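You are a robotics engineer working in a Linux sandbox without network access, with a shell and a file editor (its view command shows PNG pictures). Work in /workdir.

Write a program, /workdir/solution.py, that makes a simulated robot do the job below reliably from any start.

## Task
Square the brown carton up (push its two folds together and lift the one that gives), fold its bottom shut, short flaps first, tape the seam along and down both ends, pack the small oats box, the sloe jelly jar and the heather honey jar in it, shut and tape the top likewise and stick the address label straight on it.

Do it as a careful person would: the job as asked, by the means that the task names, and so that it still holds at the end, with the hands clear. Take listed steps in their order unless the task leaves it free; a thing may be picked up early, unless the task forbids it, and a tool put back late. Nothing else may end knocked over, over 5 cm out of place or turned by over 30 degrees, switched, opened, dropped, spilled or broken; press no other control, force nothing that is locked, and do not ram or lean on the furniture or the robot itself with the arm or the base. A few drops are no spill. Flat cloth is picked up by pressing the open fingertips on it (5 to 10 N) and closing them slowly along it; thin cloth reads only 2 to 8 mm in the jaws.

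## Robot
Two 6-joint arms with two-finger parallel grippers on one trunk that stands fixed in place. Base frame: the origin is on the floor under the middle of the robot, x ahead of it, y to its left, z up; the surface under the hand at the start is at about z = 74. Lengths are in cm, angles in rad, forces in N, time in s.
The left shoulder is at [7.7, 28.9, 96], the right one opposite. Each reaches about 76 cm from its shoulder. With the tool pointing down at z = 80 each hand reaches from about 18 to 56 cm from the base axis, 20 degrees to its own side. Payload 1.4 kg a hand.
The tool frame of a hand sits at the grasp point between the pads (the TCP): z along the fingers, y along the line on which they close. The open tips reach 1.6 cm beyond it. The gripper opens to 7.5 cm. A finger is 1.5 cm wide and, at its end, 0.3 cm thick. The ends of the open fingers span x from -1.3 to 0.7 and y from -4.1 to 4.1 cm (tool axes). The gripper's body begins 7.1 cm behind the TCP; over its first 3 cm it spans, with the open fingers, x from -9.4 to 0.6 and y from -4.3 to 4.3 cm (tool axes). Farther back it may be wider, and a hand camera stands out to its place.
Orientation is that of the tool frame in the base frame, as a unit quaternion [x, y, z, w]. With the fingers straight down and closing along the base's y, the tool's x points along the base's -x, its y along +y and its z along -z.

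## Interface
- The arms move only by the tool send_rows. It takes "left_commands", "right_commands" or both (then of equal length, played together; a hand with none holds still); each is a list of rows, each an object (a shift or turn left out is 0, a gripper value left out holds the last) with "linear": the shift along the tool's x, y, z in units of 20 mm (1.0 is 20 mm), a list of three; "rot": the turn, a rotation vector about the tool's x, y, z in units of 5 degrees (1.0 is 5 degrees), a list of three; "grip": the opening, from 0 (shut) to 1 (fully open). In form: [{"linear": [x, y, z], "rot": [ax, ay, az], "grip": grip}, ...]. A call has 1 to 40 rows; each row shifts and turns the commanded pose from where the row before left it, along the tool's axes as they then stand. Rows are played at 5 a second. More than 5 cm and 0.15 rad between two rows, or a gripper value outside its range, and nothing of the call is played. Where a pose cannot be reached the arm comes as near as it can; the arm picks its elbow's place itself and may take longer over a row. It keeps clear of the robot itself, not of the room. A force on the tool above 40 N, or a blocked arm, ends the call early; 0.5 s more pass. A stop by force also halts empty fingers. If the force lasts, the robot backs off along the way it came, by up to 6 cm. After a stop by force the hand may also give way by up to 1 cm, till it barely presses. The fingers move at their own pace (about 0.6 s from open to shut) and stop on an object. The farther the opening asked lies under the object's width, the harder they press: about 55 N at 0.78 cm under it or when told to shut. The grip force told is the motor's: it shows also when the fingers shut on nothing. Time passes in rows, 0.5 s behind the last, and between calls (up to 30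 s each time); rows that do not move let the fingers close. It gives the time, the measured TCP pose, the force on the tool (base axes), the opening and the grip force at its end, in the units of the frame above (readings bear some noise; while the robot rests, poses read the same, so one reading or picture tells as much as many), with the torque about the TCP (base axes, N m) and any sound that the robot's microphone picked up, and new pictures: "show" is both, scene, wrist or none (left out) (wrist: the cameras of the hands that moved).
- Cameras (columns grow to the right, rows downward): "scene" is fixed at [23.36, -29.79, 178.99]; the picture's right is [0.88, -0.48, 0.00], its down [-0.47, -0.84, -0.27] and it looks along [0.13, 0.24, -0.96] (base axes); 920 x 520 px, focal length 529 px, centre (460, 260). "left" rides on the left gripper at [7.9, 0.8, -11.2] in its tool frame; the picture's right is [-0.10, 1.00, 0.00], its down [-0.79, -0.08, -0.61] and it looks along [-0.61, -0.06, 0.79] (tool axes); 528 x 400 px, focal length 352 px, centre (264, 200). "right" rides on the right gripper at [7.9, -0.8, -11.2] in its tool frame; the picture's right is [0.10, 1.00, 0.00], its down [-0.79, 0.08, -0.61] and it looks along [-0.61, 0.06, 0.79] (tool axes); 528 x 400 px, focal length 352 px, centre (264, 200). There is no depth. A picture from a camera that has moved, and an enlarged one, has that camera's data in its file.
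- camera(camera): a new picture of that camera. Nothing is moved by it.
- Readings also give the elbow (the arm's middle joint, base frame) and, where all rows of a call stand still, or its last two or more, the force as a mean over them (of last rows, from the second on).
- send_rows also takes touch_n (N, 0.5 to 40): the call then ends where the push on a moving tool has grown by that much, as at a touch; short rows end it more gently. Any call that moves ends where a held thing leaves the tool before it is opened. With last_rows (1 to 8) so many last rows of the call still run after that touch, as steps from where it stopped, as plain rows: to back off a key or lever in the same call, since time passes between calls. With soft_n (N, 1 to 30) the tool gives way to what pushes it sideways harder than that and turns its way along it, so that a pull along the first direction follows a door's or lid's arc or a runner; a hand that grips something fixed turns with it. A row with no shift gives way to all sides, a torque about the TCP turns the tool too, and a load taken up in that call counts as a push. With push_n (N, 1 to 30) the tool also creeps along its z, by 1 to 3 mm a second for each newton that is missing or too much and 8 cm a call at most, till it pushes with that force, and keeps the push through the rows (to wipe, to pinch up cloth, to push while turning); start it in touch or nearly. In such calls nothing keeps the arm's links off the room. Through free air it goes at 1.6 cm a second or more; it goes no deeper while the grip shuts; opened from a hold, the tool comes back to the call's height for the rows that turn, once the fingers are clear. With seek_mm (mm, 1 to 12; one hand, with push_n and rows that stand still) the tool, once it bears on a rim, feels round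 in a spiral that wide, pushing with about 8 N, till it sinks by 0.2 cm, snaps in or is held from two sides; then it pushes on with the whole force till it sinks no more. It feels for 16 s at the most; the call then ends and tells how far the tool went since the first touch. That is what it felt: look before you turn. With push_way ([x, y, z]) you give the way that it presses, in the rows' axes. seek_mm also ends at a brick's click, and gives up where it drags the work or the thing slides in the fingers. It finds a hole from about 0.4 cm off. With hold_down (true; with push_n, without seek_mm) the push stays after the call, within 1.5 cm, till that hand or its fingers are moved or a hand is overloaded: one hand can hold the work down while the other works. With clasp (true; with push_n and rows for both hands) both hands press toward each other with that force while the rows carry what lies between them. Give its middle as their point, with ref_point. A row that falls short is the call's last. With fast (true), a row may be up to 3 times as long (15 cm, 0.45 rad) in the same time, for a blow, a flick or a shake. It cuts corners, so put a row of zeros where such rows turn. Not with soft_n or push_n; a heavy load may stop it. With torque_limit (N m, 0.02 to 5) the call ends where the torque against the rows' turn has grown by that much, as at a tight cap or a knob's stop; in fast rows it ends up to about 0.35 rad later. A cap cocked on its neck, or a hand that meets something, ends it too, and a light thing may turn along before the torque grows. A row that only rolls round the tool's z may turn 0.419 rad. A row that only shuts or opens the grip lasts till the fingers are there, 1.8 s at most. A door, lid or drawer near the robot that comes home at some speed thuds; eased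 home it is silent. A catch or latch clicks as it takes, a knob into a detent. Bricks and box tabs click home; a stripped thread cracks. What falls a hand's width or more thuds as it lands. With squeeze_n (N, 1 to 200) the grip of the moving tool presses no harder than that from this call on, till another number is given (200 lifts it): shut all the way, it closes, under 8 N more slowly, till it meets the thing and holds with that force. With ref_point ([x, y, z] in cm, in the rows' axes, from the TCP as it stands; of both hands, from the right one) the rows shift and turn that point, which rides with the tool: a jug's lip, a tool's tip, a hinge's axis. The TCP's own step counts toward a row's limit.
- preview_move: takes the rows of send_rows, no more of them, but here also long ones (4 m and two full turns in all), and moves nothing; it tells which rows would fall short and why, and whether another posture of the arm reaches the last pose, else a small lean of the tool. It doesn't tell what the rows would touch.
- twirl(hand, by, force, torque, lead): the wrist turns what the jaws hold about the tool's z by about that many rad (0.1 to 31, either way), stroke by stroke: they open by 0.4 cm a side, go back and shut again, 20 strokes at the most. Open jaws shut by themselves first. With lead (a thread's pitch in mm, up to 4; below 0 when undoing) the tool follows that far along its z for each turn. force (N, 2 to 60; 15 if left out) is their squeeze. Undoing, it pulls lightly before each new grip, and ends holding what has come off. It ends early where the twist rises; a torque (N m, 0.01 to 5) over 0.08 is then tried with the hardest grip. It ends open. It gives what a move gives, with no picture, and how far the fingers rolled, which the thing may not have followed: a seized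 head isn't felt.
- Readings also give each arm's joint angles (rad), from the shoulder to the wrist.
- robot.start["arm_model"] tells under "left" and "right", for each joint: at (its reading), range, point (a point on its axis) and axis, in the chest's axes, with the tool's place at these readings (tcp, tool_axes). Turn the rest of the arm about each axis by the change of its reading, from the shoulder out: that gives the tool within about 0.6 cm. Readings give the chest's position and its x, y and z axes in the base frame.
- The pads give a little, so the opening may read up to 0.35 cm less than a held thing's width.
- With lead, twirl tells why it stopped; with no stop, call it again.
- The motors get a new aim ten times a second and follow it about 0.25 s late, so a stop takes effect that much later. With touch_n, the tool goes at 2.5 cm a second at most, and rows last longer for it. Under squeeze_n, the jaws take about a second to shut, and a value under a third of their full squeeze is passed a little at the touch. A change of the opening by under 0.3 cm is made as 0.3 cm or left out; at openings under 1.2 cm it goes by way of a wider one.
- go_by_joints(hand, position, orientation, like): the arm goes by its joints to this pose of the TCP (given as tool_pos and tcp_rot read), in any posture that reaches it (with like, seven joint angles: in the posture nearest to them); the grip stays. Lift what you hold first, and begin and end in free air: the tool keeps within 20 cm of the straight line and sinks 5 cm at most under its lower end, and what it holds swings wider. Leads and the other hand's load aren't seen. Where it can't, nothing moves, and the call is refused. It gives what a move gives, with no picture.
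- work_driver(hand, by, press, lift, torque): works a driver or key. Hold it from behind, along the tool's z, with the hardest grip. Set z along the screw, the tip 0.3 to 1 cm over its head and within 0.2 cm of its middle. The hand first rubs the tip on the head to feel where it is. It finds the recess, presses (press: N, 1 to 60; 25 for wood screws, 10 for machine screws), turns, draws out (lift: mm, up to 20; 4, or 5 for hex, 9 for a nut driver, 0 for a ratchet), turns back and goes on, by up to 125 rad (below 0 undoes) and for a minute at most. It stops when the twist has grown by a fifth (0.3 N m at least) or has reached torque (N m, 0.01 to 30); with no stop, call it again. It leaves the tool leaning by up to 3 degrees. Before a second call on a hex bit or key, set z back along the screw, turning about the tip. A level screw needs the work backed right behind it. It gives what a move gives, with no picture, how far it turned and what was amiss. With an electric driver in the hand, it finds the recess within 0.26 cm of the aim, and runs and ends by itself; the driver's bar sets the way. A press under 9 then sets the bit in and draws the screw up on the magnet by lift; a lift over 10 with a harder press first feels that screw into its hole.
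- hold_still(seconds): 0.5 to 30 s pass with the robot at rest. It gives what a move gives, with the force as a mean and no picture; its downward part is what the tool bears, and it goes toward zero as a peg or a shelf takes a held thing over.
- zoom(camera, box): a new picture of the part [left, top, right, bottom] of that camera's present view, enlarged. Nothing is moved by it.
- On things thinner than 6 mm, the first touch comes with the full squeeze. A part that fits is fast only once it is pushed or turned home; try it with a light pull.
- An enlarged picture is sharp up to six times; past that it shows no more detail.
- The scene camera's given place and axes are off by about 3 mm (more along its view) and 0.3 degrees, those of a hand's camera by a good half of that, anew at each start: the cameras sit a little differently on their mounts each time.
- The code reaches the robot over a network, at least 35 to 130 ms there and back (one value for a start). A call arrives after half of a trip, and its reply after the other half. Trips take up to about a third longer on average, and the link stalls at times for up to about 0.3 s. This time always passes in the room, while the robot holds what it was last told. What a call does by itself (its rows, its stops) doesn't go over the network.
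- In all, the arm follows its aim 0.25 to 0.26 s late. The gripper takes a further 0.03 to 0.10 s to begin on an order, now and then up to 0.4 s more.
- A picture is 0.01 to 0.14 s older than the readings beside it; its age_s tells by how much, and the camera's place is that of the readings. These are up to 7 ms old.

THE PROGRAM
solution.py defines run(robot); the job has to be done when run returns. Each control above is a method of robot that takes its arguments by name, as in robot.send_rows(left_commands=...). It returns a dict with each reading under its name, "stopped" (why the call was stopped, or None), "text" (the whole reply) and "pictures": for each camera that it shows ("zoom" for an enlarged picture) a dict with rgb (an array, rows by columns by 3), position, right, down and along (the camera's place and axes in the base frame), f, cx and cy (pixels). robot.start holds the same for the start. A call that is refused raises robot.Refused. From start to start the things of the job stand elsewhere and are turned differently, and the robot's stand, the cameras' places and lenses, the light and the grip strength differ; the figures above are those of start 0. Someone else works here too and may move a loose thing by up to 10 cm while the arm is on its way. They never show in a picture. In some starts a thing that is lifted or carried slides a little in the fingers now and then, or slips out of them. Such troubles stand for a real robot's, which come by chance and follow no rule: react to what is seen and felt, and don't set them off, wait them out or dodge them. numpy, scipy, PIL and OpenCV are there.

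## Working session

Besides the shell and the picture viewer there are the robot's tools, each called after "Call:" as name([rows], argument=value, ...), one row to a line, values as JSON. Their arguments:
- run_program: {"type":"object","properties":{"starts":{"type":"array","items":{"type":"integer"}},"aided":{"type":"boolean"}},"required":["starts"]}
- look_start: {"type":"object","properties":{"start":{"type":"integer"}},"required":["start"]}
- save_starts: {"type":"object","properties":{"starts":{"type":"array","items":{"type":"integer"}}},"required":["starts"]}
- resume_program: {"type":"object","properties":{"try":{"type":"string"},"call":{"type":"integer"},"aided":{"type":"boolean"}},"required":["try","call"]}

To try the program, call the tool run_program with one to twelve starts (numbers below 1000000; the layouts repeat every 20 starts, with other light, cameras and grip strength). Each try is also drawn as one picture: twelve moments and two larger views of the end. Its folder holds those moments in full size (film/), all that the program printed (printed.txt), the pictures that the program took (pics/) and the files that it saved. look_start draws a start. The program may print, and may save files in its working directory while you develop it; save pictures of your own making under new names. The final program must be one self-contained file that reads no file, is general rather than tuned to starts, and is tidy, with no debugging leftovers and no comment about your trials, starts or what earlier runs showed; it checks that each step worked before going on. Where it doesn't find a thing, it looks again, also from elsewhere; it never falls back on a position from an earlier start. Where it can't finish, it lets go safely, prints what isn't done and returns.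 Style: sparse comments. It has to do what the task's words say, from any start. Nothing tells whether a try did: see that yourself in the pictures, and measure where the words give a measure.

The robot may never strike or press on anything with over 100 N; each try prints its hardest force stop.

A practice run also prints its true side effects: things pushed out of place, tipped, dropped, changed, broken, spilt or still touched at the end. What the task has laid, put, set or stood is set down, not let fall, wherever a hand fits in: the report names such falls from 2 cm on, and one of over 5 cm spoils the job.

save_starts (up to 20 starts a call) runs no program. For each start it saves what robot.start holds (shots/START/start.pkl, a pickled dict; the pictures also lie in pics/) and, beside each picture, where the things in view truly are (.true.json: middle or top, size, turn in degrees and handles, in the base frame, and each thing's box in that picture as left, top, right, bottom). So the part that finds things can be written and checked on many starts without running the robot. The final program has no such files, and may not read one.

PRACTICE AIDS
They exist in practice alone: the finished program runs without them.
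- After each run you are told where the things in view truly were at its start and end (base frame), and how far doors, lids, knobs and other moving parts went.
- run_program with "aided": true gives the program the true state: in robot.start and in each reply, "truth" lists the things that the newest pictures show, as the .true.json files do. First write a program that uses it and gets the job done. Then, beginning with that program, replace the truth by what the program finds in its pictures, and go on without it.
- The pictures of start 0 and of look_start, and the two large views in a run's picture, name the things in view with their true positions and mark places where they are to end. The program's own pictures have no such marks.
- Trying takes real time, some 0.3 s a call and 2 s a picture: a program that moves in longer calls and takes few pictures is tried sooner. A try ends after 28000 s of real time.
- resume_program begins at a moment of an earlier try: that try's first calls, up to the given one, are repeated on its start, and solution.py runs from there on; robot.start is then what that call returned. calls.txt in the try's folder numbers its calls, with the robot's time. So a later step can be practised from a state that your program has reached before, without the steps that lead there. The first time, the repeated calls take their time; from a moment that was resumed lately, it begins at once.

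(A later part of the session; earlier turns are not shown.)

Call:
run_program(starts=[140,144,126,129,130,131,134,138,132,133,135,137], aided=true)

```text
start 140: the program ran to its end; ended at 982 s after 687 calls; force stops 0; side effects: none; picture: runs/148_start140/film.png
truly, at the start (base frame, cm): brown carton middle [39.6, -16.6, 74.2], turned -102.0 degrees; small oats box middle [27.4, 16.5, 75.8], turned 49.0 degrees; brown carton inside top [35.2, -15.6, 81.8], turned -102.0 degrees; sloe jelly jar middle [29.7, 4.3, 77.1], turned 36.0 degrees; heather honey jar middle [37.1, 23.5, 77.1], turned -93.0 degrees; address label middle [51.0, 15.4, 81.5], turned -59.0 degrees; brown carton left bottom flap middle [32.0, -11.3, 74.8], turned to 0.0 degrees (shut 90.0, open 0.0); brown carton front bottom flap middle [30.9, -14.6, 74.2], turned to 0.0 degrees (shut 90.0, open 0.0); brown carton left wall middle [40.3, -13.1, 74.8], turned to 2.0 degrees (shut 90.0, open 0.0); brown carton left top flap middle [48.6, -15.0, 74.8], turned to 0.0 degrees (shut 90.0, open 0.0); brown carton back bottom flap middle [27.7, -29.3, 75.1], turned to 0.0 degrees (shut 90.0, open 0.0); brown carton front top flap middle [48.2, -18.5, 74.2], turned to 0.0 degrees (shut 90.0, open 0.0); brown carton back wall middle [36.3, -31.2, 75.1], turned to 178.0 degrees (shut 90.0, open 0.0); brown carton back top flap middle [45.0, -33.1, 75.1], turned to 0.0 degrees (shut 90.0, open 0.0); label feeder middle [53.2, 16.8, 77.7], turned -59.0 degrees
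truly, at the end (base frame, cm): brown carton middle [46.9, -13.5, 79.2], turned -76.0 degrees; address label middle [37.2, -16.7, 84.5], turned -168.0 degrees; brown carton right top flap middle [41.2, -22.6, 83.9], turned to 90.3 degrees (shut 90.0, open 0.0); brown carton right wall middle [42.1, -26.3, 79.2], turned to 89.0 degrees (shut 90.0, open 0.0); brown carton back top flap middle [35.8, -16.4, 84.3], turned to 90.3 degrees (shut 90.0, open 0.0); brown carton back wall middle [32.1, -17.3, 79.2], turned to 91.0 degrees (shut 90.0, open 0.0); brown carton left top flap middle [37.8, -8.3, 83.9], turned to 89.9 degrees (shut 90.0, open 0.0); brown carton front top flap middle [43.2, -14.4, 84.3], turned to 90.2 degrees (shut 90.0, open 0.0); brown carton back bottom flap middle [35.8, -16.4, 74.2], turned to 90.0 degrees (shut 90.0, open 0.0); brown carton left wall middle [36.8, -4.6, 79.2], turned to 89.0 degrees (shut 90.0, open 0.0); red tape gun middle [46.9, -57.9, 76.9], turned 18.0 degrees; label feeder middle [53.2, 16.8, 77.7], turned -59.0 degrees
truly, parts that move: brown carton left bottom flap turns from 90 (shut) to 0 (open) degrees: 0 at the start, -0.4 to 170 on the way, 89.7 at the end; brown carton front bottom flap turns from 90 (shut) to 0 (open) degrees: 0 at the start, -2.8 to 90.4 on the way, 90 at the end; brown carton left wall turns from 90 (shut) to 0 (open) degrees: 2 at the start, 2 to 135 on the way, 89 at the end; brown carton left top flap turns from 90 (shut) to 0 (open) degrees: 0 at the start, -56.3 to 112.2 on the way, 89.9 at the end; brown carton back bottom flap turns from 90 (shut) to 0 (open) degrees: 0 at the start, -7.6 to 90.4 on the way, 90 at the end; brown carton front top flap turns from 90 (shut) to 0 (open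) degrees: 0 at the start, -21.4 to 90.3 on the way, 90.2 at the end; brown carton back wall turns from 90 (shut) to 0 (open) degrees: 178 at the start, 45 to 178 on the way, 91 at the end; brown carton back top flap turns from 90 (shut) to 0 (open) degrees: 0 at the start, -24.3 to 90.3 on the way, 90.3 at the end
reached 20

start 144: the program ran to its end; ended at 1078 s after 728 calls; force stops 0; side effects: none; picture: runs/148_start144/film.png
truly, at the start (base frame, cm): brown carton middle [38.0, -22.9, 74.2], turned -79.0 degrees; small oats box middle [22.5, 12.3, 75.8], turned -65.0 degrees; brown carton inside top [33.6, -23.7, 81.8], turned -79.0 degrees; sloe jelly jar middle [34.3, 1.7, 77.1], turned 156.0 degrees; heather honey jar middle [20.8, -5.6, 77.1], turned -68.0 degrees; address label middle [48.3, 9.3, 81.5], turned -104.0 degrees; brown carton left bottom flap middle [29.0, -21.0, 74.8], turned to 0.0 degrees (shut 90.0, open 0.0); brown carton left wall middle [37.3, -19.4, 74.8], turned to 2.0 degrees (shut 90.0, open 0.0); brown carton front bottom flap middle [29.3, -24.5, 74.2], turned to 0.0 degrees (shut 90.0, open 0.0); brown carton left top flap middle [45.7, -17.8, 74.8], turned to 0.0 degrees (shut 90.0, open 0.0); brown carton front top flap middle [46.7, -21.2, 74.2], turned to 0.0 degrees (shut 90.0, open 0.0); brown carton back bottom flap middle [32.1, -39.3, 75.1], turned to 0.0 degrees (shut 90.0, open 0.0); brown carton back wall middle [40.8, -37.6, 75.1], turned to 178.0 degrees (shut 90.0, open 0.0); brown carton back top flap middle [49.5, -35.9, 75.1], turned to 0.0 degrees (shut 90.0, open 0.0); label feeder middle [50.8, 8.7, 77.7], turned -104.0 degrees; carton leaflet middle [67.5, -23.6, 87.3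], turned -76.0 degrees
truly, at the end (base frame, cm): brown carton middle [45.8, -11.7, 79.2], turned -80.0 degrees; address label middle [35.5, -13.6, 84.5], turned -171.0 degrees; brown carton right top flap middle [39.4, -20.4, 83.9], turned to 90.9 degrees (shut 90.0, open 0.0); brown carton right wall middle [40.1, -24.2, 79.2], turned to 89.1 degrees (shut 90.0, open 0.0); brown carton back top flap middle [34.4, -13.9, 84.3], turned to 90.3 degrees (shut 90.0, open 0.0); brown carton back wall middle [30.7, -14.5, 79.2], turned to 90.9 degrees (shut 90.0, open 0.0); brown carton right bottom flap middle [39.4, -20.4, 74.5], turned to 89.7 degrees (shut 90.0, open 0.0); brown carton left top flap middle [37.0, -5.9, 83.9], turned to 90.0 degrees (shut 90.0, open 0.0); brown carton front top flap middle [42.0, -12.4, 84.3], turned to 90.2 degrees (shut 90.0, open 0.0); brown carton left wall middle [36.3, -2.1, 79.2], turned to 89.1 degrees (shut 90.0, open 0.0); red tape gun middle [40.8, -61.8, 76.9], turned 31.0 degrees; label feeder middle [50.8, 8.7, 77.7], turned -104.0 degrees
truly, parts that move: brown carton left bottom flap turns from 90 (shut) to 0 (open) degrees: 0 at the start, -0.7 to 170 on the way, 89.7 at the end; brown carton left wall turns from 90 (shut) to 0 (open) degrees: 2 at the start, 2 to 135 on the way, 89.1 at the end; brown carton front bottom flap turns from 90 (shut) to 0 (open) degrees: 0 at the start, -2.1 to 90.4 on the way, 90 at the end; brown carton left top flap turns from 90 (shut) to 0 (open) degrees: 0 at the start, -50.2 to 111.8 on the way, 90 at the end; brown carton front top flap turns from 90 (shut) to 0 (open) degrees: 0 at the start, -21.3 to 90.3 on the way, 90.2 at the end; brown carton back bottom flap turns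 from 90 (shut) to 0 (open) degrees: 0 at the start, -7.9 to 90.3 on the way, 90 at the end; brown carton back wall turns from 90 (shut) to 0 (open) degrees: 178 at the start, 45 to 178 on the way, 90.9 at the end; brown carton back top flap turns from 90 (shut) to 0 (open) degrees: 0 at the start, -23.3 to 90.4 on the way, 90.3 at the end
reached 20

start 126: the program ran to its end; ended at 347 s after 244 calls; force stops 0; side effects: parcel back bottom is still touched; parcel front bottom is still touched; picture: runs/148_start126/film.png
truly, at the start (base frame, cm): brown carton middle [29.2, -5.2, 74.2], turned -91.0 degrees; small oats box middle [39.5, 27.8, 75.8], turned 75.0 degrees; brown carton inside top [24.8, -5.1, 81.8], turned -91.0 degrees; sloe jelly jar middle [32.4, 11.3, 77.1], turned 141.0 degrees; heather honey jar middle [23.5, 15.5, 77.1], turned -40.0 degrees; address label middle [55.0, 18.5, 81.5], turned -126.0 degrees; brown carton left wall middle [29.3, -1.7, 74.8], turned to 2.0 degrees (shut 90.0, open 0.0); brown carton left bottom flap middle [20.8, -1.6, 74.8], turned to 0.0 degrees (shut 90.0, open 0.0); brown carton front bottom flap middle [20.4, -5.1, 74.2], turned to 0.0 degrees (shut 90.0, open 0.0); brown carton back wall middle [29.1, -20.2, 75.1], turned to 178.0 degrees (shut 90.0, open 0.0); brown carton left top flap middle [37.8, -1.8, 74.8], turned to 0.0 degrees (shut 90.0, open 0.0); brown carton front top flap middle [38.1, -5.3, 74.2], turned to 0.0 degrees (shut 90.0, open 0.0); brown carton back bottom flap middle [20.2, -20.1, 75.1], turned to 0.0 degrees (shut 90.0, open 0.0); brown carton back top flap middle [38.0, -20.3, 75.1], turned to 0.0 degrees (shut 90.0, open 0.0); label feeder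 middle [57.1, 16.9, 77.7], turned -126.0 degrees
truly, at the end (base frame, cm): brown carton middle [31.3, -14.2, 86.6], turned -78.0 degrees; small oats box middle [39.5, 27.8, 75.8], turned 75.0 degrees; brown carton inside top [38.8, -12.6, 91.1], turned -78.0 degrees; heather honey jar middle [23.5, 15.5, 77.1], turned -40.0 degrees; address label middle [55.0, 18.5, 81.5], turned -126.0 degrees; brown carton left bottom flap middle [37.2, -5.7, 91.3], turned to 90.0 degrees (shut 90.0, open 0.0); brown carton left wall middle [36.5, -2.0, 86.6], turned to 87.4 degrees (shut 90.0, open 0.0); brown carton front bottom flap middle [35.0, -13.4, 91.7], turned to 90.3 degrees (shut 90.0, open 0.0); brown carton back bottom flap middle [42.7, -12.4, 91.7], turned to 90.3 degrees (shut 90.0, open 0.0); brown carton back wall middle [46.4, -11.6, 86.6], turned to 92.6 degrees (shut 90.0, open 0.0); brown carton left top flap middle [36.5, -2.0, 78.2], turned to -0.0 degrees (shut 90.0, open 0.0); brown carton right bottom flap middle [40.5, -20.1, 91.3], turned to 90.1 degrees (shut 90.0, open 0.0); brown carton front top flap middle [31.4, -14.2, 77.8], turned to 1.6 degrees (shut 90.0, open 0.0); brown carton back top flap middle [46.4, -11.6, 77.8], turned to 1.1 degrees (shut 90.0, open 0.0); red tape gun middle [47.4, -55.2, 76.7], turned 136.0 degrees; brown carton right wall middle [41.2, -23.8, 86.6], turned to 87.4 degrees (shut 90.0, open 0.0)
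truly, parts that move: brown carton left wall turns from 90 (shut) to 0 (open) degrees: 2 at the start, 2 to 135 on the way, 87.4 at the end; brown carton left bottom flap turns from 90 (shut) to 0 (open) degrees: 0 at the start, -0.8 to 171.1 on the way, 90 at the end; brown carton front bottom flap turns from 90 (shut) to 0 (open) degrees: 0 at the start, -0.4 to 90.3 on the way, 90.3 at the end; brown carton back wall turns from 90 (shut) to 0 (open) degrees: 178 at the start, 45 to 178 on the way, 92.6 at the end; brown carton left top flap turns from 90 (shut) to 0 (open) degrees: 0 at the start, 0 to 0 on the way, -0 at the end; brown carton front top flap turns from 90 (shut) to 0 (open) degrees: 0 at the start, 0 to 8 on the way, 1.6 at the end; brown carton back bottom flap turns from 90 (shut) to 0 (open) degrees: 0 at the start, -5.7 to 90.3 on the way, 90.3 at the end; brown carton back top flap turns from 90 (shut) to 0 (open) degrees: 0 at the start, 0 to 2.8 on the way, 1.1 at the end
FAILED 6 fold and tape the bottom's long flaps the gun was not found again

start 129: the program ran to its end; ended at 1167 s after 825 calls; force stops 0; side effects: none; picture: runs/148_start129/film.png
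truly, at the start (base frame, cm): brown carton middle [43.7, -22.5, 74.2], turned -68.0 degrees; small oats box middle [35.0, 12.3, 75.8], turned 74.0 degrees; brown carton inside top [39.6, -24.2, 81.8], turned -68.0 degrees; sloe jelly jar middle [29.6, -1.8, 77.1], turned -122.0 degrees; heather honey jar middle [41.3, 0.0, 77.1], turned -61.0 degrees; address label middle [55.3, 7.7, 81.5], turned -96.0 degrees; brown carton left bottom flap middle [34.5, -22.5, 74.8], turned to 0.0 degrees (shut 90.0, open 0.0); brown carton front bottom flap middle [35.5, -25.9, 74.2], turned to 0.0 degrees (shut 90.0, open 0.0); brown carton left wall middle [42.4, -19.3, 74.8], turned to 2.0 degrees (shut 90.0, open 0.0); brown carton back bottom flap middle [41.1, -39.7, 75.1], turned to 0.0 degrees (shut 90.0, open 0.0); brown carton back wall middle [49.4, -36.4, 75.1], turned to 178.0 degrees (shut 90.0, open 0.0); brown carton left top flap middle [50.3, -16.1, 74.8], turned to 0.0 degrees (shut 90.0, open 0.0); brown carton front top flap middle [51.9, -19.2, 74.2], turned to 0.0 degrees (shut 90.0, open 0.0); brown carton back top flap middle [57.6, -33.1, 75.1], turned to 0.0 degrees (shut 90.0, open 0.0); red tape gun middle [47.8, -62.5, 76.9], turned 31.0 degrees
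truly, at the end (base frame, cm): brown carton middle [45.9, -11.4, 79.2], turned -80.0 degrees; address label middle [36.1, -13.6, 84.5], turned -172.0 degrees; brown carton right top flap middle [39.6, -20.3, 83.9], turned to 90.4 degrees (shut 90.0, open 0.0); brown carton right wall middle [40.3, -24.0, 79.2], turned to 88.0 degrees (shut 90.0, open 0.0); brown carton back top flap middle [34.6, -13.9, 84.3], turned to 90.3 degrees (shut 90.0, open 0.0); brown carton back wall middle [30.9, -14.6, 79.2], turned to 92.0 degrees (shut 90.0, open 0.0); brown carton left top flap middle [37.2, -5.7, 83.9], turned to 90.0 degrees (shut 90.0, open 0.0); brown carton front top flap middle [42.1, -12.1, 84.3], turned to 90.2 degrees (shut 90.0, open 0.0); brown carton left wall middle [36.4, -2.0, 79.2], turned to 88.0 degrees (shut 90.0, open 0.0); red tape gun middle [47.7, -63.0, 76.9], turned 31.0 degrees; label feeder middle [57.9, 7.4, 77.7], turned -96.0 degrees
truly, parts that move: brown carton left bottom flap turns from 90 (shut) to 0 (open) degrees: 0 at the start, -0.5 to 172 on the way, 89.7 at the end; brown carton front bottom flap turns from 90 (shut) to 0 (open) degrees: 0 at the start, -21.3 to 90.4 on the way, 90 at the end; brown carton left wall turns from 90 (shut) to 0 (open) degrees: 2 at the start, 2 to 135 on the way, 88 at the end; brown carton back bottom flap turns from 90 (shut) to 0 (open) degrees: 0 at the start, -14.9 to 90.4 on the way, 90 at the end; brown carton back wall turns from 90 (shut) to 0 (open) degrees: 178 at the start, 45 to 178 on the way, 92 at the end; brown carton left top flap turns from 90 (shut) to 0 (open) degrees: 0 at the start, -50.9 to 112.3 on the way, 90 at the end; brown carton front top flap turns from 90 (shut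) to 0 (open) degrees: 0 at the start, -20.6 to 90.3 on the way, 90.2 at the end; brown carton back top flap turns from 90 (shut) to 0 (open) degrees: 0 at the start, -24.4 to 90.3 on the way, 90.3 at the end
reached 20

start 130: the program ran to its end; ended at 1217 s after 820 calls; force stops 0; side effects: none; picture: runs/148_start130/film.png
truly, at the start (base frame, cm): brown carton middle [37.7, -29.7, 74.2], turned -116.0 degrees; small oats box middle [37.0, 12.7, 75.8], turned 154.0 degrees; brown carton inside top [33.7, -27.7, 81.8], turned -116.0 degrees; sloe jelly jar middle [26.6, -3.3, 77.1], turned -102.0 degrees; heather honey jar middle [25.5, 7.6, 77.1], turned -49.0 degrees; address label middle [51.8, -4.0, 81.5], turned -71.0 degrees; brown carton left bottom flap middle [31.6, -22.8, 74.8], turned to 0.0 degrees (shut 90.0, open 0.0); brown carton front bottom flap middle [29.7, -25.8, 74.2], turned to 0.0 degrees (shut 90.0, open 0.0); brown carton left wall middle [39.2, -26.5, 74.8], turned to 2.0 degrees (shut 90.0, open 0.0); brown carton back bottom flap middle [23.2, -39.3, 75.1], turned to 0.0 degrees (shut 90.0, open 0.0); brown carton left top flap middle [46.9, -30.2, 74.8], turned to 0.0 degrees (shut 90.0, open 0.0); brown carton back wall middle [31.1, -43.2, 75.1], turned to 178.0 degrees (shut 90.0, open 0.0); brown carton front top flap middle [45.7, -33.6, 74.2], turned to 0.0 degrees (shut 90.0, open 0.0); brown carton back top flap middle [39.1, -47.0, 75.1], turned to 0.0 degrees (shut 90.0, open 0.0); label feeder middle [54.3, -3.1, 77.7], turned -71.0 degrees; carton leaflet middle [63.1, -34.4, 87.3], turned -92.0 degrees
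truly, at the end (base frame, cm): brown carton middle [46.6, -28.5, 79.2], turned -77.0 degrees; address label middle [36.4, -30.1, 84.5], turned -170.0 degrees; brown carton back top flap middle [35.5, -31.7, 84.3], turned to 90.2 degrees (shut 90.0, open 0.0); brown carton back wall middle [31.8, -32.6, 79.2], turned to 92.6 degrees (shut 90.0, open 0.0); brown carton right top flap middle [40.7, -37.8, 83.8], turned to 91.8 degrees (shut 90.0, open 0.0); brown carton right wall middle [41.7, -41.4, 79.2], turned to 87.4 degrees (shut 90.0, open 0.0); brown carton left wall middle [36.6, -19.6, 79.2], turned to 87.4 degrees (shut 90.0, open 0.0); brown carton left top flap middle [37.7, -23.3, 83.9], turned to 89.9 degrees (shut 90.0, open 0.0); brown carton front top flap middle [42.9, -29.3, 84.3], turned to 90.2 degrees (shut 90.0, open 0.0); red tape gun middle [38.9, -65.4, 76.9], turned 7.0 degrees; brown carton front bottom flap middle [42.9, -29.3, 74.2], turned to 90.0 degrees (shut 90.0, open 0.0); label feeder middle [54.3, -3.2, 77.7], turned -71.0 degrees
truly, parts that move: brown carton left bottom flap turns from 90 (shut) to 0 (open) degrees: 0 at the start, -0.7 to 172 on the way, 89.7 at the end; brown carton front bottom flap turns from 90 (shut) to 0 (open) degrees: 0 at the start, -1.1 to 90.4 on the way, 90 at the end; brown carton left wall turns from 90 (shut) to 0 (open) degrees: 2 at the start, 2 to 135 on the way, 87.4 at the end; brown carton back bottom flap turns from 90 (shut) to 0 (open) degrees: 0 at the start, -6.8 to 90.4 on the way, 90 at the end; brown carton left top flap turns from 90 (shut) to 0 (open) degrees: 0 at the start, -50.3 to 111.9 on the way, 89.9 at the end; brown carton back wall turns from 90 (shut) to 0 (open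) degrees: 178 at the start, 45 to 178 on the way, 92.6 at the end; brown carton front top flap turns from 90 (shut) to 0 (open) degrees: 0 at the start, -19.4 to 90.3 on the way, 90.2 at the end; brown carton back top flap turns from 90 (shut) to 0 (open) degrees: 0 at the start, -25.1 to 90.4 on the way, 90.2 at the end
reached 20

start 131: the program ran to its end; ended at 1170 s after 818 calls; force stops 0; side effects: none; picture: runs/148_start131/film.png
truly, at the start (base frame, cm): brown carton middle [34.8, -8.5, 74.2], turned -86.0 degrees; small oats box middle [41.6, 27.5, 75.8], turned 144.0 degrees; brown carton inside top [30.3, -8.9, 81.8], turned -86.0 degrees; sloe jelly jar middle [34.0, 12.8, 77.1], turned -140.0 degrees; heather honey jar middle [44.4, 17.5, 77.1], turned 138.0 degrees; address label middle [56.8, 24.7, 81.5], turned -103.0 degrees; brown carton left bottom flap middle [26.1, -5.7, 74.8], turned to 0.0 degrees (shut 90.0, open 0.0); brown carton front bottom flap middle [25.9, -9.2, 74.2], turned to 0.0 degrees (shut 90.0, open 0.0); brown carton left wall middle [34.5, -5.0, 74.8], turned to 2.0 degrees (shut 90.0, open 0.0); brown carton back bottom flap middle [27.1, -24.2, 75.1], turned to 0.0 degrees (shut 90.0, open 0.0); brown carton left top flap middle [43.0, -4.4, 74.8], turned to 0.0 degrees (shut 90.0, open 0.0); brown carton front top flap middle [43.7, -7.9, 74.2], turned to 0.0 degrees (shut 90.0, open 0.0); brown carton back wall middle [35.9, -23.5, 75.1], turned to 178.0 degrees (shut 90.0, open 0.0); brown carton back top flap middle [44.8, -22.8, 75.1], turned to 0.0 degrees (shut 90.0, open 0.0); label feeder middle [59.4, 24.1, 77.7], turned -103.0 degrees; red tape gun middle [43.7, -40.9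, 76.9], turned 12.0 degrees
truly, at the end (base frame, cm): brown carton middle [46.4, -11.7, 79.2], turned -84.0 degrees; address label middle [36.0, -13.1, 84.5], turned -176.0 degrees; brown carton right top flap middle [39.5, -20.1, 83.8], turned to 91.5 degrees (shut 90.0, open 0.0); brown carton right wall middle [40.0, -23.9, 79.2], turned to 87.9 degrees (shut 90.0, open 0.0); red tape gun middle [42.6, -40.2, 76.9], turned 34.0 degrees; brown carton back top flap middle [35.0, -13.5, 84.3], turned to 90.1 degrees (shut 90.0, open 0.0); brown carton back wall middle [31.2, -13.8, 79.2], turned to 92.1 degrees (shut 90.0, open 0.0); brown carton right bottom flap middle [39.5, -20.1, 74.5], turned to 89.7 degrees (shut 90.0, open 0.0); brown carton left top flap middle [38.2, -5.4, 83.9], turned to 89.8 degrees (shut 90.0, open 0.0); brown carton front top flap middle [42.6, -12.1, 84.3], turned to 90.2 degrees (shut 90.0, open 0.0); brown carton left wall middle [37.7, -1.7, 79.2], turned to 87.9 degrees (shut 90.0, open 0.0)
truly, parts that move: brown carton left bottom flap turns from 90 (shut) to 0 (open) degrees: 0 at the start, -0.6 to 166 on the way, 89.7 at the end; brown carton front bottom flap turns from 90 (shut) to 0 (open) degrees: 0 at the start, -2.1 to 90.4 on the way, 90 at the end; brown carton left wall turns from 90 (shut) to 0 (open) degrees: 2 at the start, 2 to 135 on the way, 87.9 at the end; brown carton back bottom flap turns from 90 (shut) to 0 (open) degrees: 0 at the start, -8.3 to 90.3 on the way, 90 at the end; brown carton left top flap turns from 90 (shut) to 0 (open) degrees: 0 at the start, -51.2 to 112.5 on the way, 89.8 at the end; brown carton front top flap turns from 90 (shut) to 0 (open) degrees: 0 at the start, -20.8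 to 90.4 on the way, 90.2 at the end; brown carton back wall turns from 90 (shut) to 0 (open) degrees: 178 at the start, 45 to 178 on the way, 92.1 at the end; brown carton back top flap turns from 90 (shut) to 0 (open) degrees: 0 at the start, -23.5 to 90.1 on the way, 90.1 at the end
reached 20

start 134: the program ran to its end; ended at 1062 s after 717 calls; force stops 0; side effects: none; picture: runs/148_start134/film.png
truly, at the start (base frame, cm): small oats box middle [58.0, 0.4, 75.8], turned -177.0 degrees; brown carton inside top [47.3, -15.5, 81.8], turned -90.0 degrees; sloe jelly jar middle [53.6, 17.6, 77.1], turned 177.0 degrees; heather honey jar middle [46.6, 7.9, 77.1], turned -158.0 degrees; address label middle [62.8, 13.0, 81.5], turned -90.0 degrees; brown carton left bottom flap middle [43.3, -12.0, 74.8], turned to 0.0 degrees (shut 90.0, open 0.0); brown carton front bottom flap middle [42.9, -15.5, 74.2], turned to 0.0 degrees (shut 90.0, open 0.0); brown carton back bottom flap middle [42.9, -30.5, 75.1], turned to 0.0 degrees (shut 90.0, open 0.0); brown carton left wall middle [51.8, -12.0, 74.8], turned to 2.0 degrees (shut 90.0, open 0.0); brown carton right bottom flap middle [43.3, -34.0, 74.4], turned to -0.0 degrees (shut 90.0, open 0.0); brown carton back wall middle [51.8, -30.5, 75.1], turned to 178.0 degrees (shut 90.0, open 0.0); brown carton right wall middle [51.8, -34.0, 74.4], turned to 2.0 degrees (shut 90.0, open 0.0); brown carton left top flap middle [60.3, -12.0, 74.8], turned to 0.0 degrees (shut 90.0, open 0.0); brown carton front top flap middle [60.7, -15.5, 74.2], turned to 0.0 degrees (shut 90.0, open 0.0); label feeder middle [65.4, 13.0, 77.7], turned -90.0 degrees; brown carton back top flap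 middle [60.7, -30.5, 75.1], turned to 0.0 degrees (shut 90.0, open 0.0)
truly, at the end (base frame, cm): brown carton middle [50.3, -12.2, 79.2], turned -80.0 degrees; address label middle [40.0, -14.6, 84.5], turned -171.0 degrees; brown carton right top flap middle [44.1, -20.8, 83.9], turned to 90.3 degrees (shut 90.0, open 0.0); brown carton right wall middle [44.7, -24.6, 79.2], turned to 89.9 degrees (shut 90.0, open 0.0); brown carton back top flap middle [38.9, -14.2, 84.3], turned to 90.3 degrees (shut 90.0, open 0.0); brown carton back wall middle [35.2, -14.9, 79.2], turned to 90.1 degrees (shut 90.0, open 0.0); brown carton right bottom flap middle [44.1, -20.8, 74.5], turned to 89.7 degrees (shut 90.0, open 0.0); brown carton left top flap middle [41.4, -6.3, 83.9], turned to 90.0 degrees (shut 90.0, open 0.0); brown carton front top flap middle [46.5, -12.9, 84.3], turned to 90.2 degrees (shut 90.0, open 0.0); brown carton left wall middle [40.7, -2.5, 79.2], turned to 89.9 degrees (shut 90.0, open 0.0); red tape gun middle [55.1, -58.2, 76.9], turned 23.0 degrees
truly, parts that move: brown carton left bottom flap turns from 90 (shut) to 0 (open) degrees: 0 at the start, -1.1 to 166.1 on the way, 89.7 at the end; brown carton front bottom flap turns from 90 (shut) to 0 (open) degrees: 0 at the start, -3.3 to 90.3 on the way, 90 at the end; brown carton back bottom flap turns from 90 (shut) to 0 (open) degrees: 0 at the start, -7.7 to 90.3 on the way, 90 at the end; brown carton left wall turns from 90 (shut) to 0 (open) degrees: 2 at the start, 2 to 135 on the way, 89.9 at the end; brown carton right bottom flap turns from 90 (shut) to 0 (open) degrees: -0 at the start, -1.8 to 172 on the way, 89.7 at the end; brown carton back wall turns from 90 (shut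) to 0 (open) degrees: 178 at the start, 45 to 178 on the way, 90.1 at the end; brown carton right wall turns from 90 (shut) to 0 (open) degrees: 2 at the start, 2 to 135 on the way, 89.9 at the end; brown carton left top flap turns from 90 (shut) to 0 (open) degrees: 0 at the start, -51 to 112.9 on the way, 90 at the end
reached 20

start 138: the program ran to its end; ended at 648 s after 406 calls; force stops 1, the hardest at 40 N; side effects: none; picture: runs/148_start138/film.png
truly, at the start (base frame, cm): brown carton middle [35.8, -14.1, 74.2], turned -90.0 degrees; small oats box middle [36.4, 14.4, 75.8], turned -87.0 degrees; brown carton inside top [31.3, -14.1, 81.8], turned -90.0 degrees; sloe jelly jar middle [28.1, 10.5, 77.1], turned -88.0 degrees; heather honey jar middle [25.6, 23.6, 77.1], turned 91.0 degrees; address label middle [51.6, 17.3, 81.5], turned -62.0 degrees; brown carton left bottom flap middle [27.3, -10.6, 74.8], turned to 0.0 degrees (shut 90.0, open 0.0); brown carton front bottom flap middle [26.9, -14.1, 74.2], turned to 0.0 degrees (shut 90.0, open 0.0); brown carton left wall middle [35.8, -10.6, 74.8], turned to 2.0 degrees (shut 90.0, open 0.0); label feeder middle [53.9, 18.5, 77.7], turned -62.0 degrees; brown carton left top flap middle [44.3, -10.6, 74.8], turned to 0.0 degrees (shut 90.0, open 0.0); brown carton back bottom flap middle [27.0, -29.1, 75.1], turned to 0.0 degrees (shut 90.0, open 0.0); brown carton front top flap middle [44.7, -14.1, 74.2], turned to 0.0 degrees (shut 90.0, open 0.0); brown carton back wall middle [35.9, -29.1, 75.1], turned to 178.0 degrees (shut 90.0, open 0.0); brown carton back top flap middle [44.7, -29.1, 75.1], turned to 0.0 degrees (shut 90.0, open 0.0)
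truly, at the end (base frame, cm): brown carton middle [28.3, -13.9, 86.6], turned -76.0 degrees; small oats box middle [37.4, 20.4, 75.8], turned -84.0 degrees; brown carton inside top [35.8, -12.0, 91.1], turned -76.0 degrees; sloe jelly jar middle [28.1, 10.5, 77.1], turned -88.0 degrees; heather honey jar middle [25.6, 23.6, 77.1], turned 91.0 degrees; address label middle [51.6, 17.3, 81.5], turned -62.0 degrees; brown carton front bottom flap middle [31.3, -13.2, 94.0], turned to 53.3 degrees (shut 90.0, open 0.0); brown carton right bottom flap middle [37.8, -19.5, 91.3], turned to 90.3 degrees (shut 90.0, open 0.0); brown carton right wall middle [38.6, -23.2, 86.6], turned to 87.4 degrees (shut 90.0, open 0.0); brown carton left bottom flap middle [33.9, -5.2, 91.3], turned to 90.9 degrees (shut 90.0, open 0.0); brown carton back bottom flap middle [40.4, -11.5, 94.0], turned to 53.1 degrees (shut 90.0, open 0.0); brown carton left wall middle [33.1, -1.5, 86.6], turned to 87.4 degrees (shut 90.0, open 0.0); brown carton front top flap middle [28.4, -13.9, 77.8], turned to 1.6 degrees (shut 90.0, open 0.0); brown carton right top flap middle [38.6, -23.2, 78.2], turned to 0.0 degrees (shut 90.0, open 0.0); brown carton back wall middle [43.4, -10.8, 86.6], turned to 92.6 degrees (shut 90.0, open 0.0); red tape gun middle [44.7, -47.8, 78.9], turned 117.0 degrees
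truly, parts that move: brown carton left bottom flap turns from 90 (shut) to 0 (open) degrees: 0 at the start, -1.7 to 172 on the way, 90.9 at the end; brown carton front bottom flap turns from 90 (shut) to 0 (open) degrees: 0 at the start, -1.1 to 90.3 on the way, 53.3 at the end; brown carton left wall turns from 90 (shut) to 0 (open) degrees: 2 at the start, 2 to 135 on the way, 87.4 at the end; brown carton left top flap turns from 90 (shut) to 0 (open) degrees: 0 at the start, -0.6 to 2.5 on the way, -0.6 at the end; brown carton back bottom flap turns from 90 (shut) to 0 (open) degrees: 0 at the start, -7.1 to 90.3 on the way, 53.1 at the end; brown carton front top flap turns from 90 (shut) to 0 (open) degrees: 0 at the start, -0.5 to 6.4 on the way, 1.6 at the end; brown carton back wall turns from 90 (shut) to 0 (open) degrees: 178 at the start, 45 to 178 on the way, 92.6 at the end; brown carton back top flap turns from 90 (shut) to 0 (open) degrees: 0 at the start, 0 to 2.1 on the way, 0.8 at the end
FAILED 6 fold and tape the bottom's long flaps the gun is not in the jaws

start 132: the program ran to its end; ended at 1212 s after 835 calls; force stops 0; side effects: none; picture: runs/148_start132/film.png
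truly, at the start (base frame, cm): brown carton middle [49.4, -14.4, 74.2], turned -58.0 degrees; small oats box middle [70.7, 4.4, 75.8], turned -80.0 degrees; brown carton inside top [45.6, -16.7, 81.8], turned -58.0 degrees; sloe jelly jar middle [41.1, 7.0, 77.1], turned 58.0 degrees; heather honey jar middle [41.6, 19.0, 77.1], turned 121.0 degrees; address label middle [55.5, 17.2, 81.5], turned -78.0 degrees; brown carton left bottom flap middle [40.4, -15.9, 74.8], turned to 0.0 degrees (shut 90.0, open 0.0); brown carton front bottom flap middle [41.9, -19.0, 74.2], turned to 0.0 degrees (shut 90.0, open 0.0); brown carton left wall middle [47.6, -11.4, 74.8], turned to 2.0 degrees (shut 90.0, open 0.0); brown carton left top flap middle [54.8, -6.9, 74.8], turned to 0.0 degrees (shut 90.0, open 0.0); brown carton front top flap middle [57.0, -9.7, 74.2], turned to 0.0 degrees (shut 90.0, open 0.0); brown carton back bottom flap middle [49.8, -31.8, 75.1], turned to 0.0 degrees (shut 90.0, open 0.0); brown carton back wall middle [57.3, -27.1, 75.1], turned to 178.0 degrees (shut 90.0, open 0.0); brown carton back top flap middle [64.9, -22.4, 75.1], turned to 0.0 degrees (shut 90.0, open 0.0); label feeder middle [58.0, 17.8, 77.7], turned -78.0 degrees
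truly, at the end (base frame, cm): brown carton middle [50.6, -11.4, 79.2], turned -81.0 degrees; address label middle [40.7, -14.1, 84.5], turned -172.0 degrees; brown carton right top flap middle [44.0, -20.1, 83.9], turned to 90.0 degrees (shut 90.0, open 0.0); brown carton right wall middle [44.7, -23.8, 79.2], turned to 88.4 degrees (shut 90.0, open 0.0); brown carton back top flap middle [39.2, -13.6, 84.3], turned to 90.2 degrees (shut 90.0, open 0.0); brown carton back wall middle [35.4, -14.1, 79.2], turned to 91.6 degrees (shut 90.0, open 0.0); brown carton right bottom flap middle [44.0, -20.1, 74.5], turned to 89.7 degrees (shut 90.0, open 0.0); brown carton left wall middle [41.3, -1.7, 79.2], turned to 88.4 degrees (shut 90.0, open 0.0); brown carton left top flap middle [42.0, -5.5, 83.9], turned to 89.9 degrees (shut 90.0, open 0.0); brown carton front top flap middle [46.8, -12.0, 84.3], turned to 90.2 degrees (shut 90.0, open 0.0); label feeder middle [58.0, 17.8, 77.7], turned -78.0 degrees; red tape gun middle [59.3, -60.0, 76.9], turned 24.0 degrees
truly, parts that move: brown carton left bottom flap turns from 90 (shut) to 0 (open) degrees: 0 at the start, -0.8 to 161.6 on the way, 89.7 at the end; brown carton front bottom flap turns from 90 (shut) to 0 (open) degrees: 0 at the start, -1.2 to 90.6 on the way, 90 at the end; brown carton left wall turns from 90 (shut) to 0 (open) degrees: 2 at the start, 2 to 135 on the way, 88.4 at the end; brown carton left top flap turns from 90 (shut) to 0 (open) degrees: 0 at the start, -54.1 to 113.6 on the way, 89.9 at the end; brown carton front top flap turns from 90 (shut) to 0 (open) degrees: 0 at the start, -20 to 90.3 on the way, 90.2 at the end; brown carton back bottom flap turns from 90 (shut) to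 0 (open) degrees: 0 at the start, -8.9 to 90.3 on the way, 90 at the end; brown carton back wall turns from 90 (shut) to 0 (open) degrees: 178 at the start, 45 to 178 on the way, 91.6 at the end; brown carton back top flap turns from 90 (shut) to 0 (open) degrees: 0 at the start, -16.1 to 90.3 on the way, 90.2 at the end
reached 20

start 133: the program ran to its end; ended at 1120 s after 745 calls; force stops 0; side effects: none; picture: runs/148_start133/film.png
truly, at the start (base frame, cm): brown carton middle [39.5, -19.7, 74.2], turned -86.0 degrees; small oats box middle [33.7, 13.1, 75.8], turned -134.0 degrees; brown carton inside top [35.1, -20.0, 81.8], turned -86.0 degrees; sloe jelly jar middle [42.3, 0.0, 77.1], turned -162.0 degrees; heather honey jar middle [56.8, 4.0, 77.1], turned 83.0 degrees; address label middle [50.6, 17.5, 81.5], turned -91.0 degrees; brown carton left bottom flap middle [30.8, -16.8, 74.8], turned to 0.0 degrees (shut 90.0, open 0.0); brown carton front bottom flap middle [30.7, -20.3, 74.2], turned to 0.0 degrees (shut 90.0, open 0.0); brown carton left wall middle [39.3, -16.2, 74.8], turned to 2.0 degrees (shut 90.0, open 0.0); label feeder middle [53.2, 17.4, 77.7], turned -91.0 degrees; brown carton left top flap middle [47.8, -15.7, 74.8], turned to 0.0 degrees (shut 90.0, open 0.0); brown carton back bottom flap middle [31.6, -35.3, 75.1], turned to 0.0 degrees (shut 90.0, open 0.0); brown carton front top flap middle [48.4, -19.2, 74.2], turned to 0.0 degrees (shut 90.0, open 0.0); brown carton back wall middle [40.5, -34.7, 75.1], turned to 178.0 degrees (shut 90.0, open 0.0); brown carton back top flap middle [49.3, -34.1, 75.1], turned to 0.0 degrees (shut 90.0, open 0.0)
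truly, at the end (base frame, cm): brown carton middle [46.5, -11.4, 79.2], turned -82.0 degrees; address label middle [36.3, -13.4, 84.5], turned -173.0 degrees; brown carton right top flap middle [39.7, -20.0, 83.8], turned to 91.2 degrees (shut 90.0, open 0.0); brown carton right wall middle [40.4, -23.8, 79.2], turned to 87.4 degrees (shut 90.0, open 0.0); brown carton back top flap middle [35.1, -13.5, 84.3], turned to 89.5 degrees (shut 90.0, open 0.0); brown carton back wall middle [31.3, -14.1, 79.2], turned to 92.6 degrees (shut 90.0, open 0.0); brown carton right bottom flap middle [39.7, -20.0, 74.5], turned to 89.7 degrees (shut 90.0, open 0.0); brown carton left top flap middle [38.1, -5.4, 83.9], turned to 89.8 degrees (shut 90.0, open 0.0); brown carton front top flap middle [42.7, -11.9, 84.3], turned to 90.1 degrees (shut 90.0, open 0.0); brown carton left wall middle [37.4, -1.6, 79.2], turned to 87.4 degrees (shut 90.0, open 0.0); red tape gun middle [46.9, -59.9, 76.9], turned 41.0 degrees; label feeder middle [53.2, 17.4, 77.7], turned -91.0 degrees
truly, parts that move: brown carton left bottom flap turns from 90 (shut) to 0 (open) degrees: 0 at the start, -0.9 to 169.6 on the way, 89.7 at the end; brown carton front bottom flap turns from 90 (shut) to 0 (open) degrees: 0 at the start, -1.8 to 90.4 on the way, 90 at the end; brown carton left wall turns from 90 (shut) to 0 (open) degrees: 2 at the start, 2 to 135 on the way, 87.4 at the end; brown carton left top flap turns from 90 (shut) to 0 (open) degrees: 0 at the start, -51.9 to 111.9 on the way, 89.8 at the end; brown carton back bottom flap turns from 90 (shut) to 0 (open) degrees: 0 at the start, -8 to 90.3 on the way, 90 at the end; brown carton front top flap turns from 90 (shut) to 0 (open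) degrees: 0 at the start, -20.6 to 90.3 on the way, 90.1 at the end; brown carton back wall turns from 90 (shut) to 0 (open) degrees: 178 at the start, 45 to 178 on the way, 92.6 at the end; brown carton back top flap turns from 90 (shut) to 0 (open) degrees: 0 at the start, -21.8 to 90.3 on the way, 89.5 at the end
reached 20

start 135: the program ran to its end; ended at 1348 s after 1034 calls; force stops 0; side effects: none; picture: runs/148_start135/film.png
truly, at the start (base frame, cm): brown carton middle [51.4, -25.5, 74.2], turned -74.0 degrees; small oats box middle [51.7, 10.7, 75.8], turned -113.0 degrees; brown carton inside top [47.1, -26.7, 81.8], turned -74.0 degrees; sloe jelly jar middle [37.0, -4.3, 77.1], turned -154.0 degrees; heather honey jar middle [55.6, -8.4, 77.1], turned -164.0 degrees; address label middle [66.3, 4.3, 81.5], turned -84.0 degrees; brown carton left bottom flap middle [42.3, -24.4, 74.8], turned to 0.0 degrees (shut 90.0, open 0.0); brown carton front bottom flap middle [42.9, -27.9, 74.2], turned to 0.0 degrees (shut 90.0, open 0.0); brown carton left wall middle [50.5, -22.2, 74.8], turned to 2.0 degrees (shut 90.0, open 0.0); brown carton left top flap middle [58.7, -19.9, 74.8], turned to 0.0 degrees (shut 90.0, open 0.0); brown carton back bottom flap middle [46.9, -42.4, 75.1], turned to 0.0 degrees (shut 90.0, open 0.0); brown carton front top flap middle [60.0, -23.2, 74.2], turned to 0.0 degrees (shut 90.0, open 0.0); brown carton back wall middle [55.5, -40.0, 75.1], turned to 178.0 degrees (shut 90.0, open 0.0)
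truly, at the end (base frame, cm): brown carton middle [46.5, -10.6, 79.2], turned -80.0 degrees; address label middle [36.0, -12.4, 84.5], turned -171.0 degrees; brown carton right top flap middle [40.1, -19.5, 83.9], turned to 90.0 degrees (shut 90.0, open 0.0); brown carton right wall middle [40.8, -23.2, 79.2], turned to 87.8 degrees (shut 90.0, open 0.0); brown carton back top flap middle [35.2, -13.1, 84.3], turned to 90.1 degrees (shut 90.0, open 0.0); brown carton back wall middle [31.5, -13.7, 79.2], turned to 92.2 degrees (shut 90.0, open 0.0); brown carton front top flap middle [42.7, -11.3, 84.3], turned to 89.8 degrees (shut 90.0, open 0.0); brown carton left top flap middle [37.9, -4.9, 83.9], turned to 89.8 degrees (shut 90.0, open 0.0); brown carton left wall middle [37.1, -1.2, 79.2], turned to 87.8 degrees (shut 90.0, open 0.0); red tape gun middle [48.4, -60.7, 76.9], turned 20.0 degrees
truly, parts that move: brown carton left bottom flap turns from 90 (shut) to 0 (open) degrees: 0 at the start, -0.5 to 164.6 on the way, 89.7 at the end; brown carton front bottom flap turns from 90 (shut) to 0 (open) degrees: 0 at the start, -1.8 to 90.9 on the way, 90 at the end; brown carton left wall turns from 90 (shut) to 0 (open) degrees: 2 at the start, 2 to 135 on the way, 87.8 at the end; brown carton left top flap turns from 90 (shut) to 0 (open) degrees: 0 at the start, -55.4 to 113.3 on the way, 89.8 at the end; brown carton back bottom flap turns from 90 (shut) to 0 (open) degrees: 0 at the start, -13.5 to 90.6 on the way, 90 at the end; brown carton front top flap turns from 90 (shut) to 0 (open) degrees: 0 at the start, -19.3 to 90.3 on the way, 89.8 at the end; brown carton back wall turns from 90 (shut) to 0 (open) degrees: 178 at the start, 45 to 178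 on the way, 92.2 at the end; brown carton back top flap turns from 90 (shut) to 0 (open) degrees: 0 at the start, -22.2 to 90.3 on the way, 90.1 at the end
reached 20

start 137: the program ran to its end; ended at 1052 s after 722 calls; force stops 0; side effects: none; picture: runs/148_start137/film.png
truly, at the start (base frame, cm): small oats box middle [36.7, 12.1, 75.8], turned 163.0 degrees; brown carton inside top [37.3, -25.5, 81.8], turned -90.0 degrees; sloe jelly jar middle [53.6, -7.8, 77.1], turned 66.0 degrees; heather honey jar middle [40.0, 1.6, 77.1], turned -54.0 degrees; address label middle [52.8, 3.0, 81.5], turned -90.0 degrees; brown carton left bottom flap middle [33.3, -22.0, 74.8], turned to 0.0 degrees (shut 90.0, open 0.0); brown carton front bottom flap middle [32.9, -25.5, 74.2], turned to 0.0 degrees (shut 90.0, open 0.0); brown carton left wall middle [41.8, -22.0, 74.8], turned to 2.0 degrees (shut 90.0, open 0.0); brown carton back bottom flap middle [32.9, -40.5, 75.1], turned to 0.0 degrees (shut 90.0, open 0.0); brown carton left top flap middle [50.3, -22.0, 74.8], turned to 0.0 degrees (shut 90.0, open 0.0); brown carton front top flap middle [50.7, -25.5, 74.2], turned to 0.0 degrees (shut 90.0, open 0.0); brown carton back wall middle [41.8, -40.5, 75.1], turned to 178.0 degrees (shut 90.0, open 0.0); brown carton back top flap middle [50.7, -40.5, 75.1], turned to 0.0 degrees (shut 90.0, open 0.0); label feeder middle [55.4, 3.0, 77.7], turned -90.0 degrees; folded green t-shirt middle [41.7, 78.9, 77.1], turned -89.0 degrees
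truly, at the end (base frame, cm): brown carton middle [46.2, -12.6, 79.2], turned -83.0 degrees; address label middle [36.0, -14.2, 84.5], turned -175.0 degrees; brown carton right top flap middle [39.4, -21.2, 83.9], turned to 90.9 degrees (shut 90.0, open 0.0); brown carton right wall middle [40.0, -25.0, 79.2], turned to 87.6 degrees (shut 90.0, open 0.0); brown carton back top flap middle [34.9, -14.6, 84.3], turned to 90.2 degrees (shut 90.0, open 0.0); brown carton back wall middle [31.1, -15.1, 79.2], turned to 92.4 degrees (shut 90.0, open 0.0); brown carton right bottom flap middle [39.4, -21.2, 74.5], turned to 89.7 degrees (shut 90.0, open 0.0); brown carton left top flap middle [37.9, -6.5, 83.9], turned to 89.9 degrees (shut 90.0, open 0.0); brown carton front top flap middle [42.5, -13.1, 84.3], turned to 90.1 degrees (shut 90.0, open 0.0); brown carton left wall middle [37.3, -2.8, 79.2], turned to 87.6 degrees (shut 90.0, open 0.0); brown carton back bottom flap middle [34.9, -14.6, 74.2], turned to 90.0 degrees (shut 90.0, open 0.0); red tape gun middle [44.8, -68.5, 76.9], turned 11.0 degrees; label feeder middle [55.4, 3.0, 77.7], turned -90.0 degrees
truly, parts that move: brown carton left bottom flap turns from 90 (shut) to 0 (open) degrees: 0 at the start, -0.7 to 170.8 on the way, 89.7 at the end; brown carton front bottom flap turns from 90 (shut) to 0 (open) degrees: 0 at the start, -2.1 to 90.4 on the way, 90 at the end; brown carton left wall turns from 90 (shut) to 0 (open) degrees: 2 at the start, 2 to 135 on the way, 87.6 at the end; brown carton back bottom flap turns from 90 (shut) to 0 (open) degrees: 0 at the start, -9 to 90 on the way, 90 at the end; brown carton left top flap turns from 90 (shut) to 0 (open) degrees: 0 at the start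, -53.2 to 109.8 on the way, 89.9 at the end; brown carton front top flap turns from 90 (shut) to 0 (open) degrees: 0 at the start, -20.8 to 90.4 on the way, 90.1 at the end; brown carton back wall turns from 90 (shut) to 0 (open) degrees: 178 at the start, 45 to 178 on the way, 92.4 at the end; brown carton back top flap turns from 90 (shut) to 0 (open) degrees: 0 at the start, -23 to 90.2 on the way, 90.2 at the end
reached 20
```

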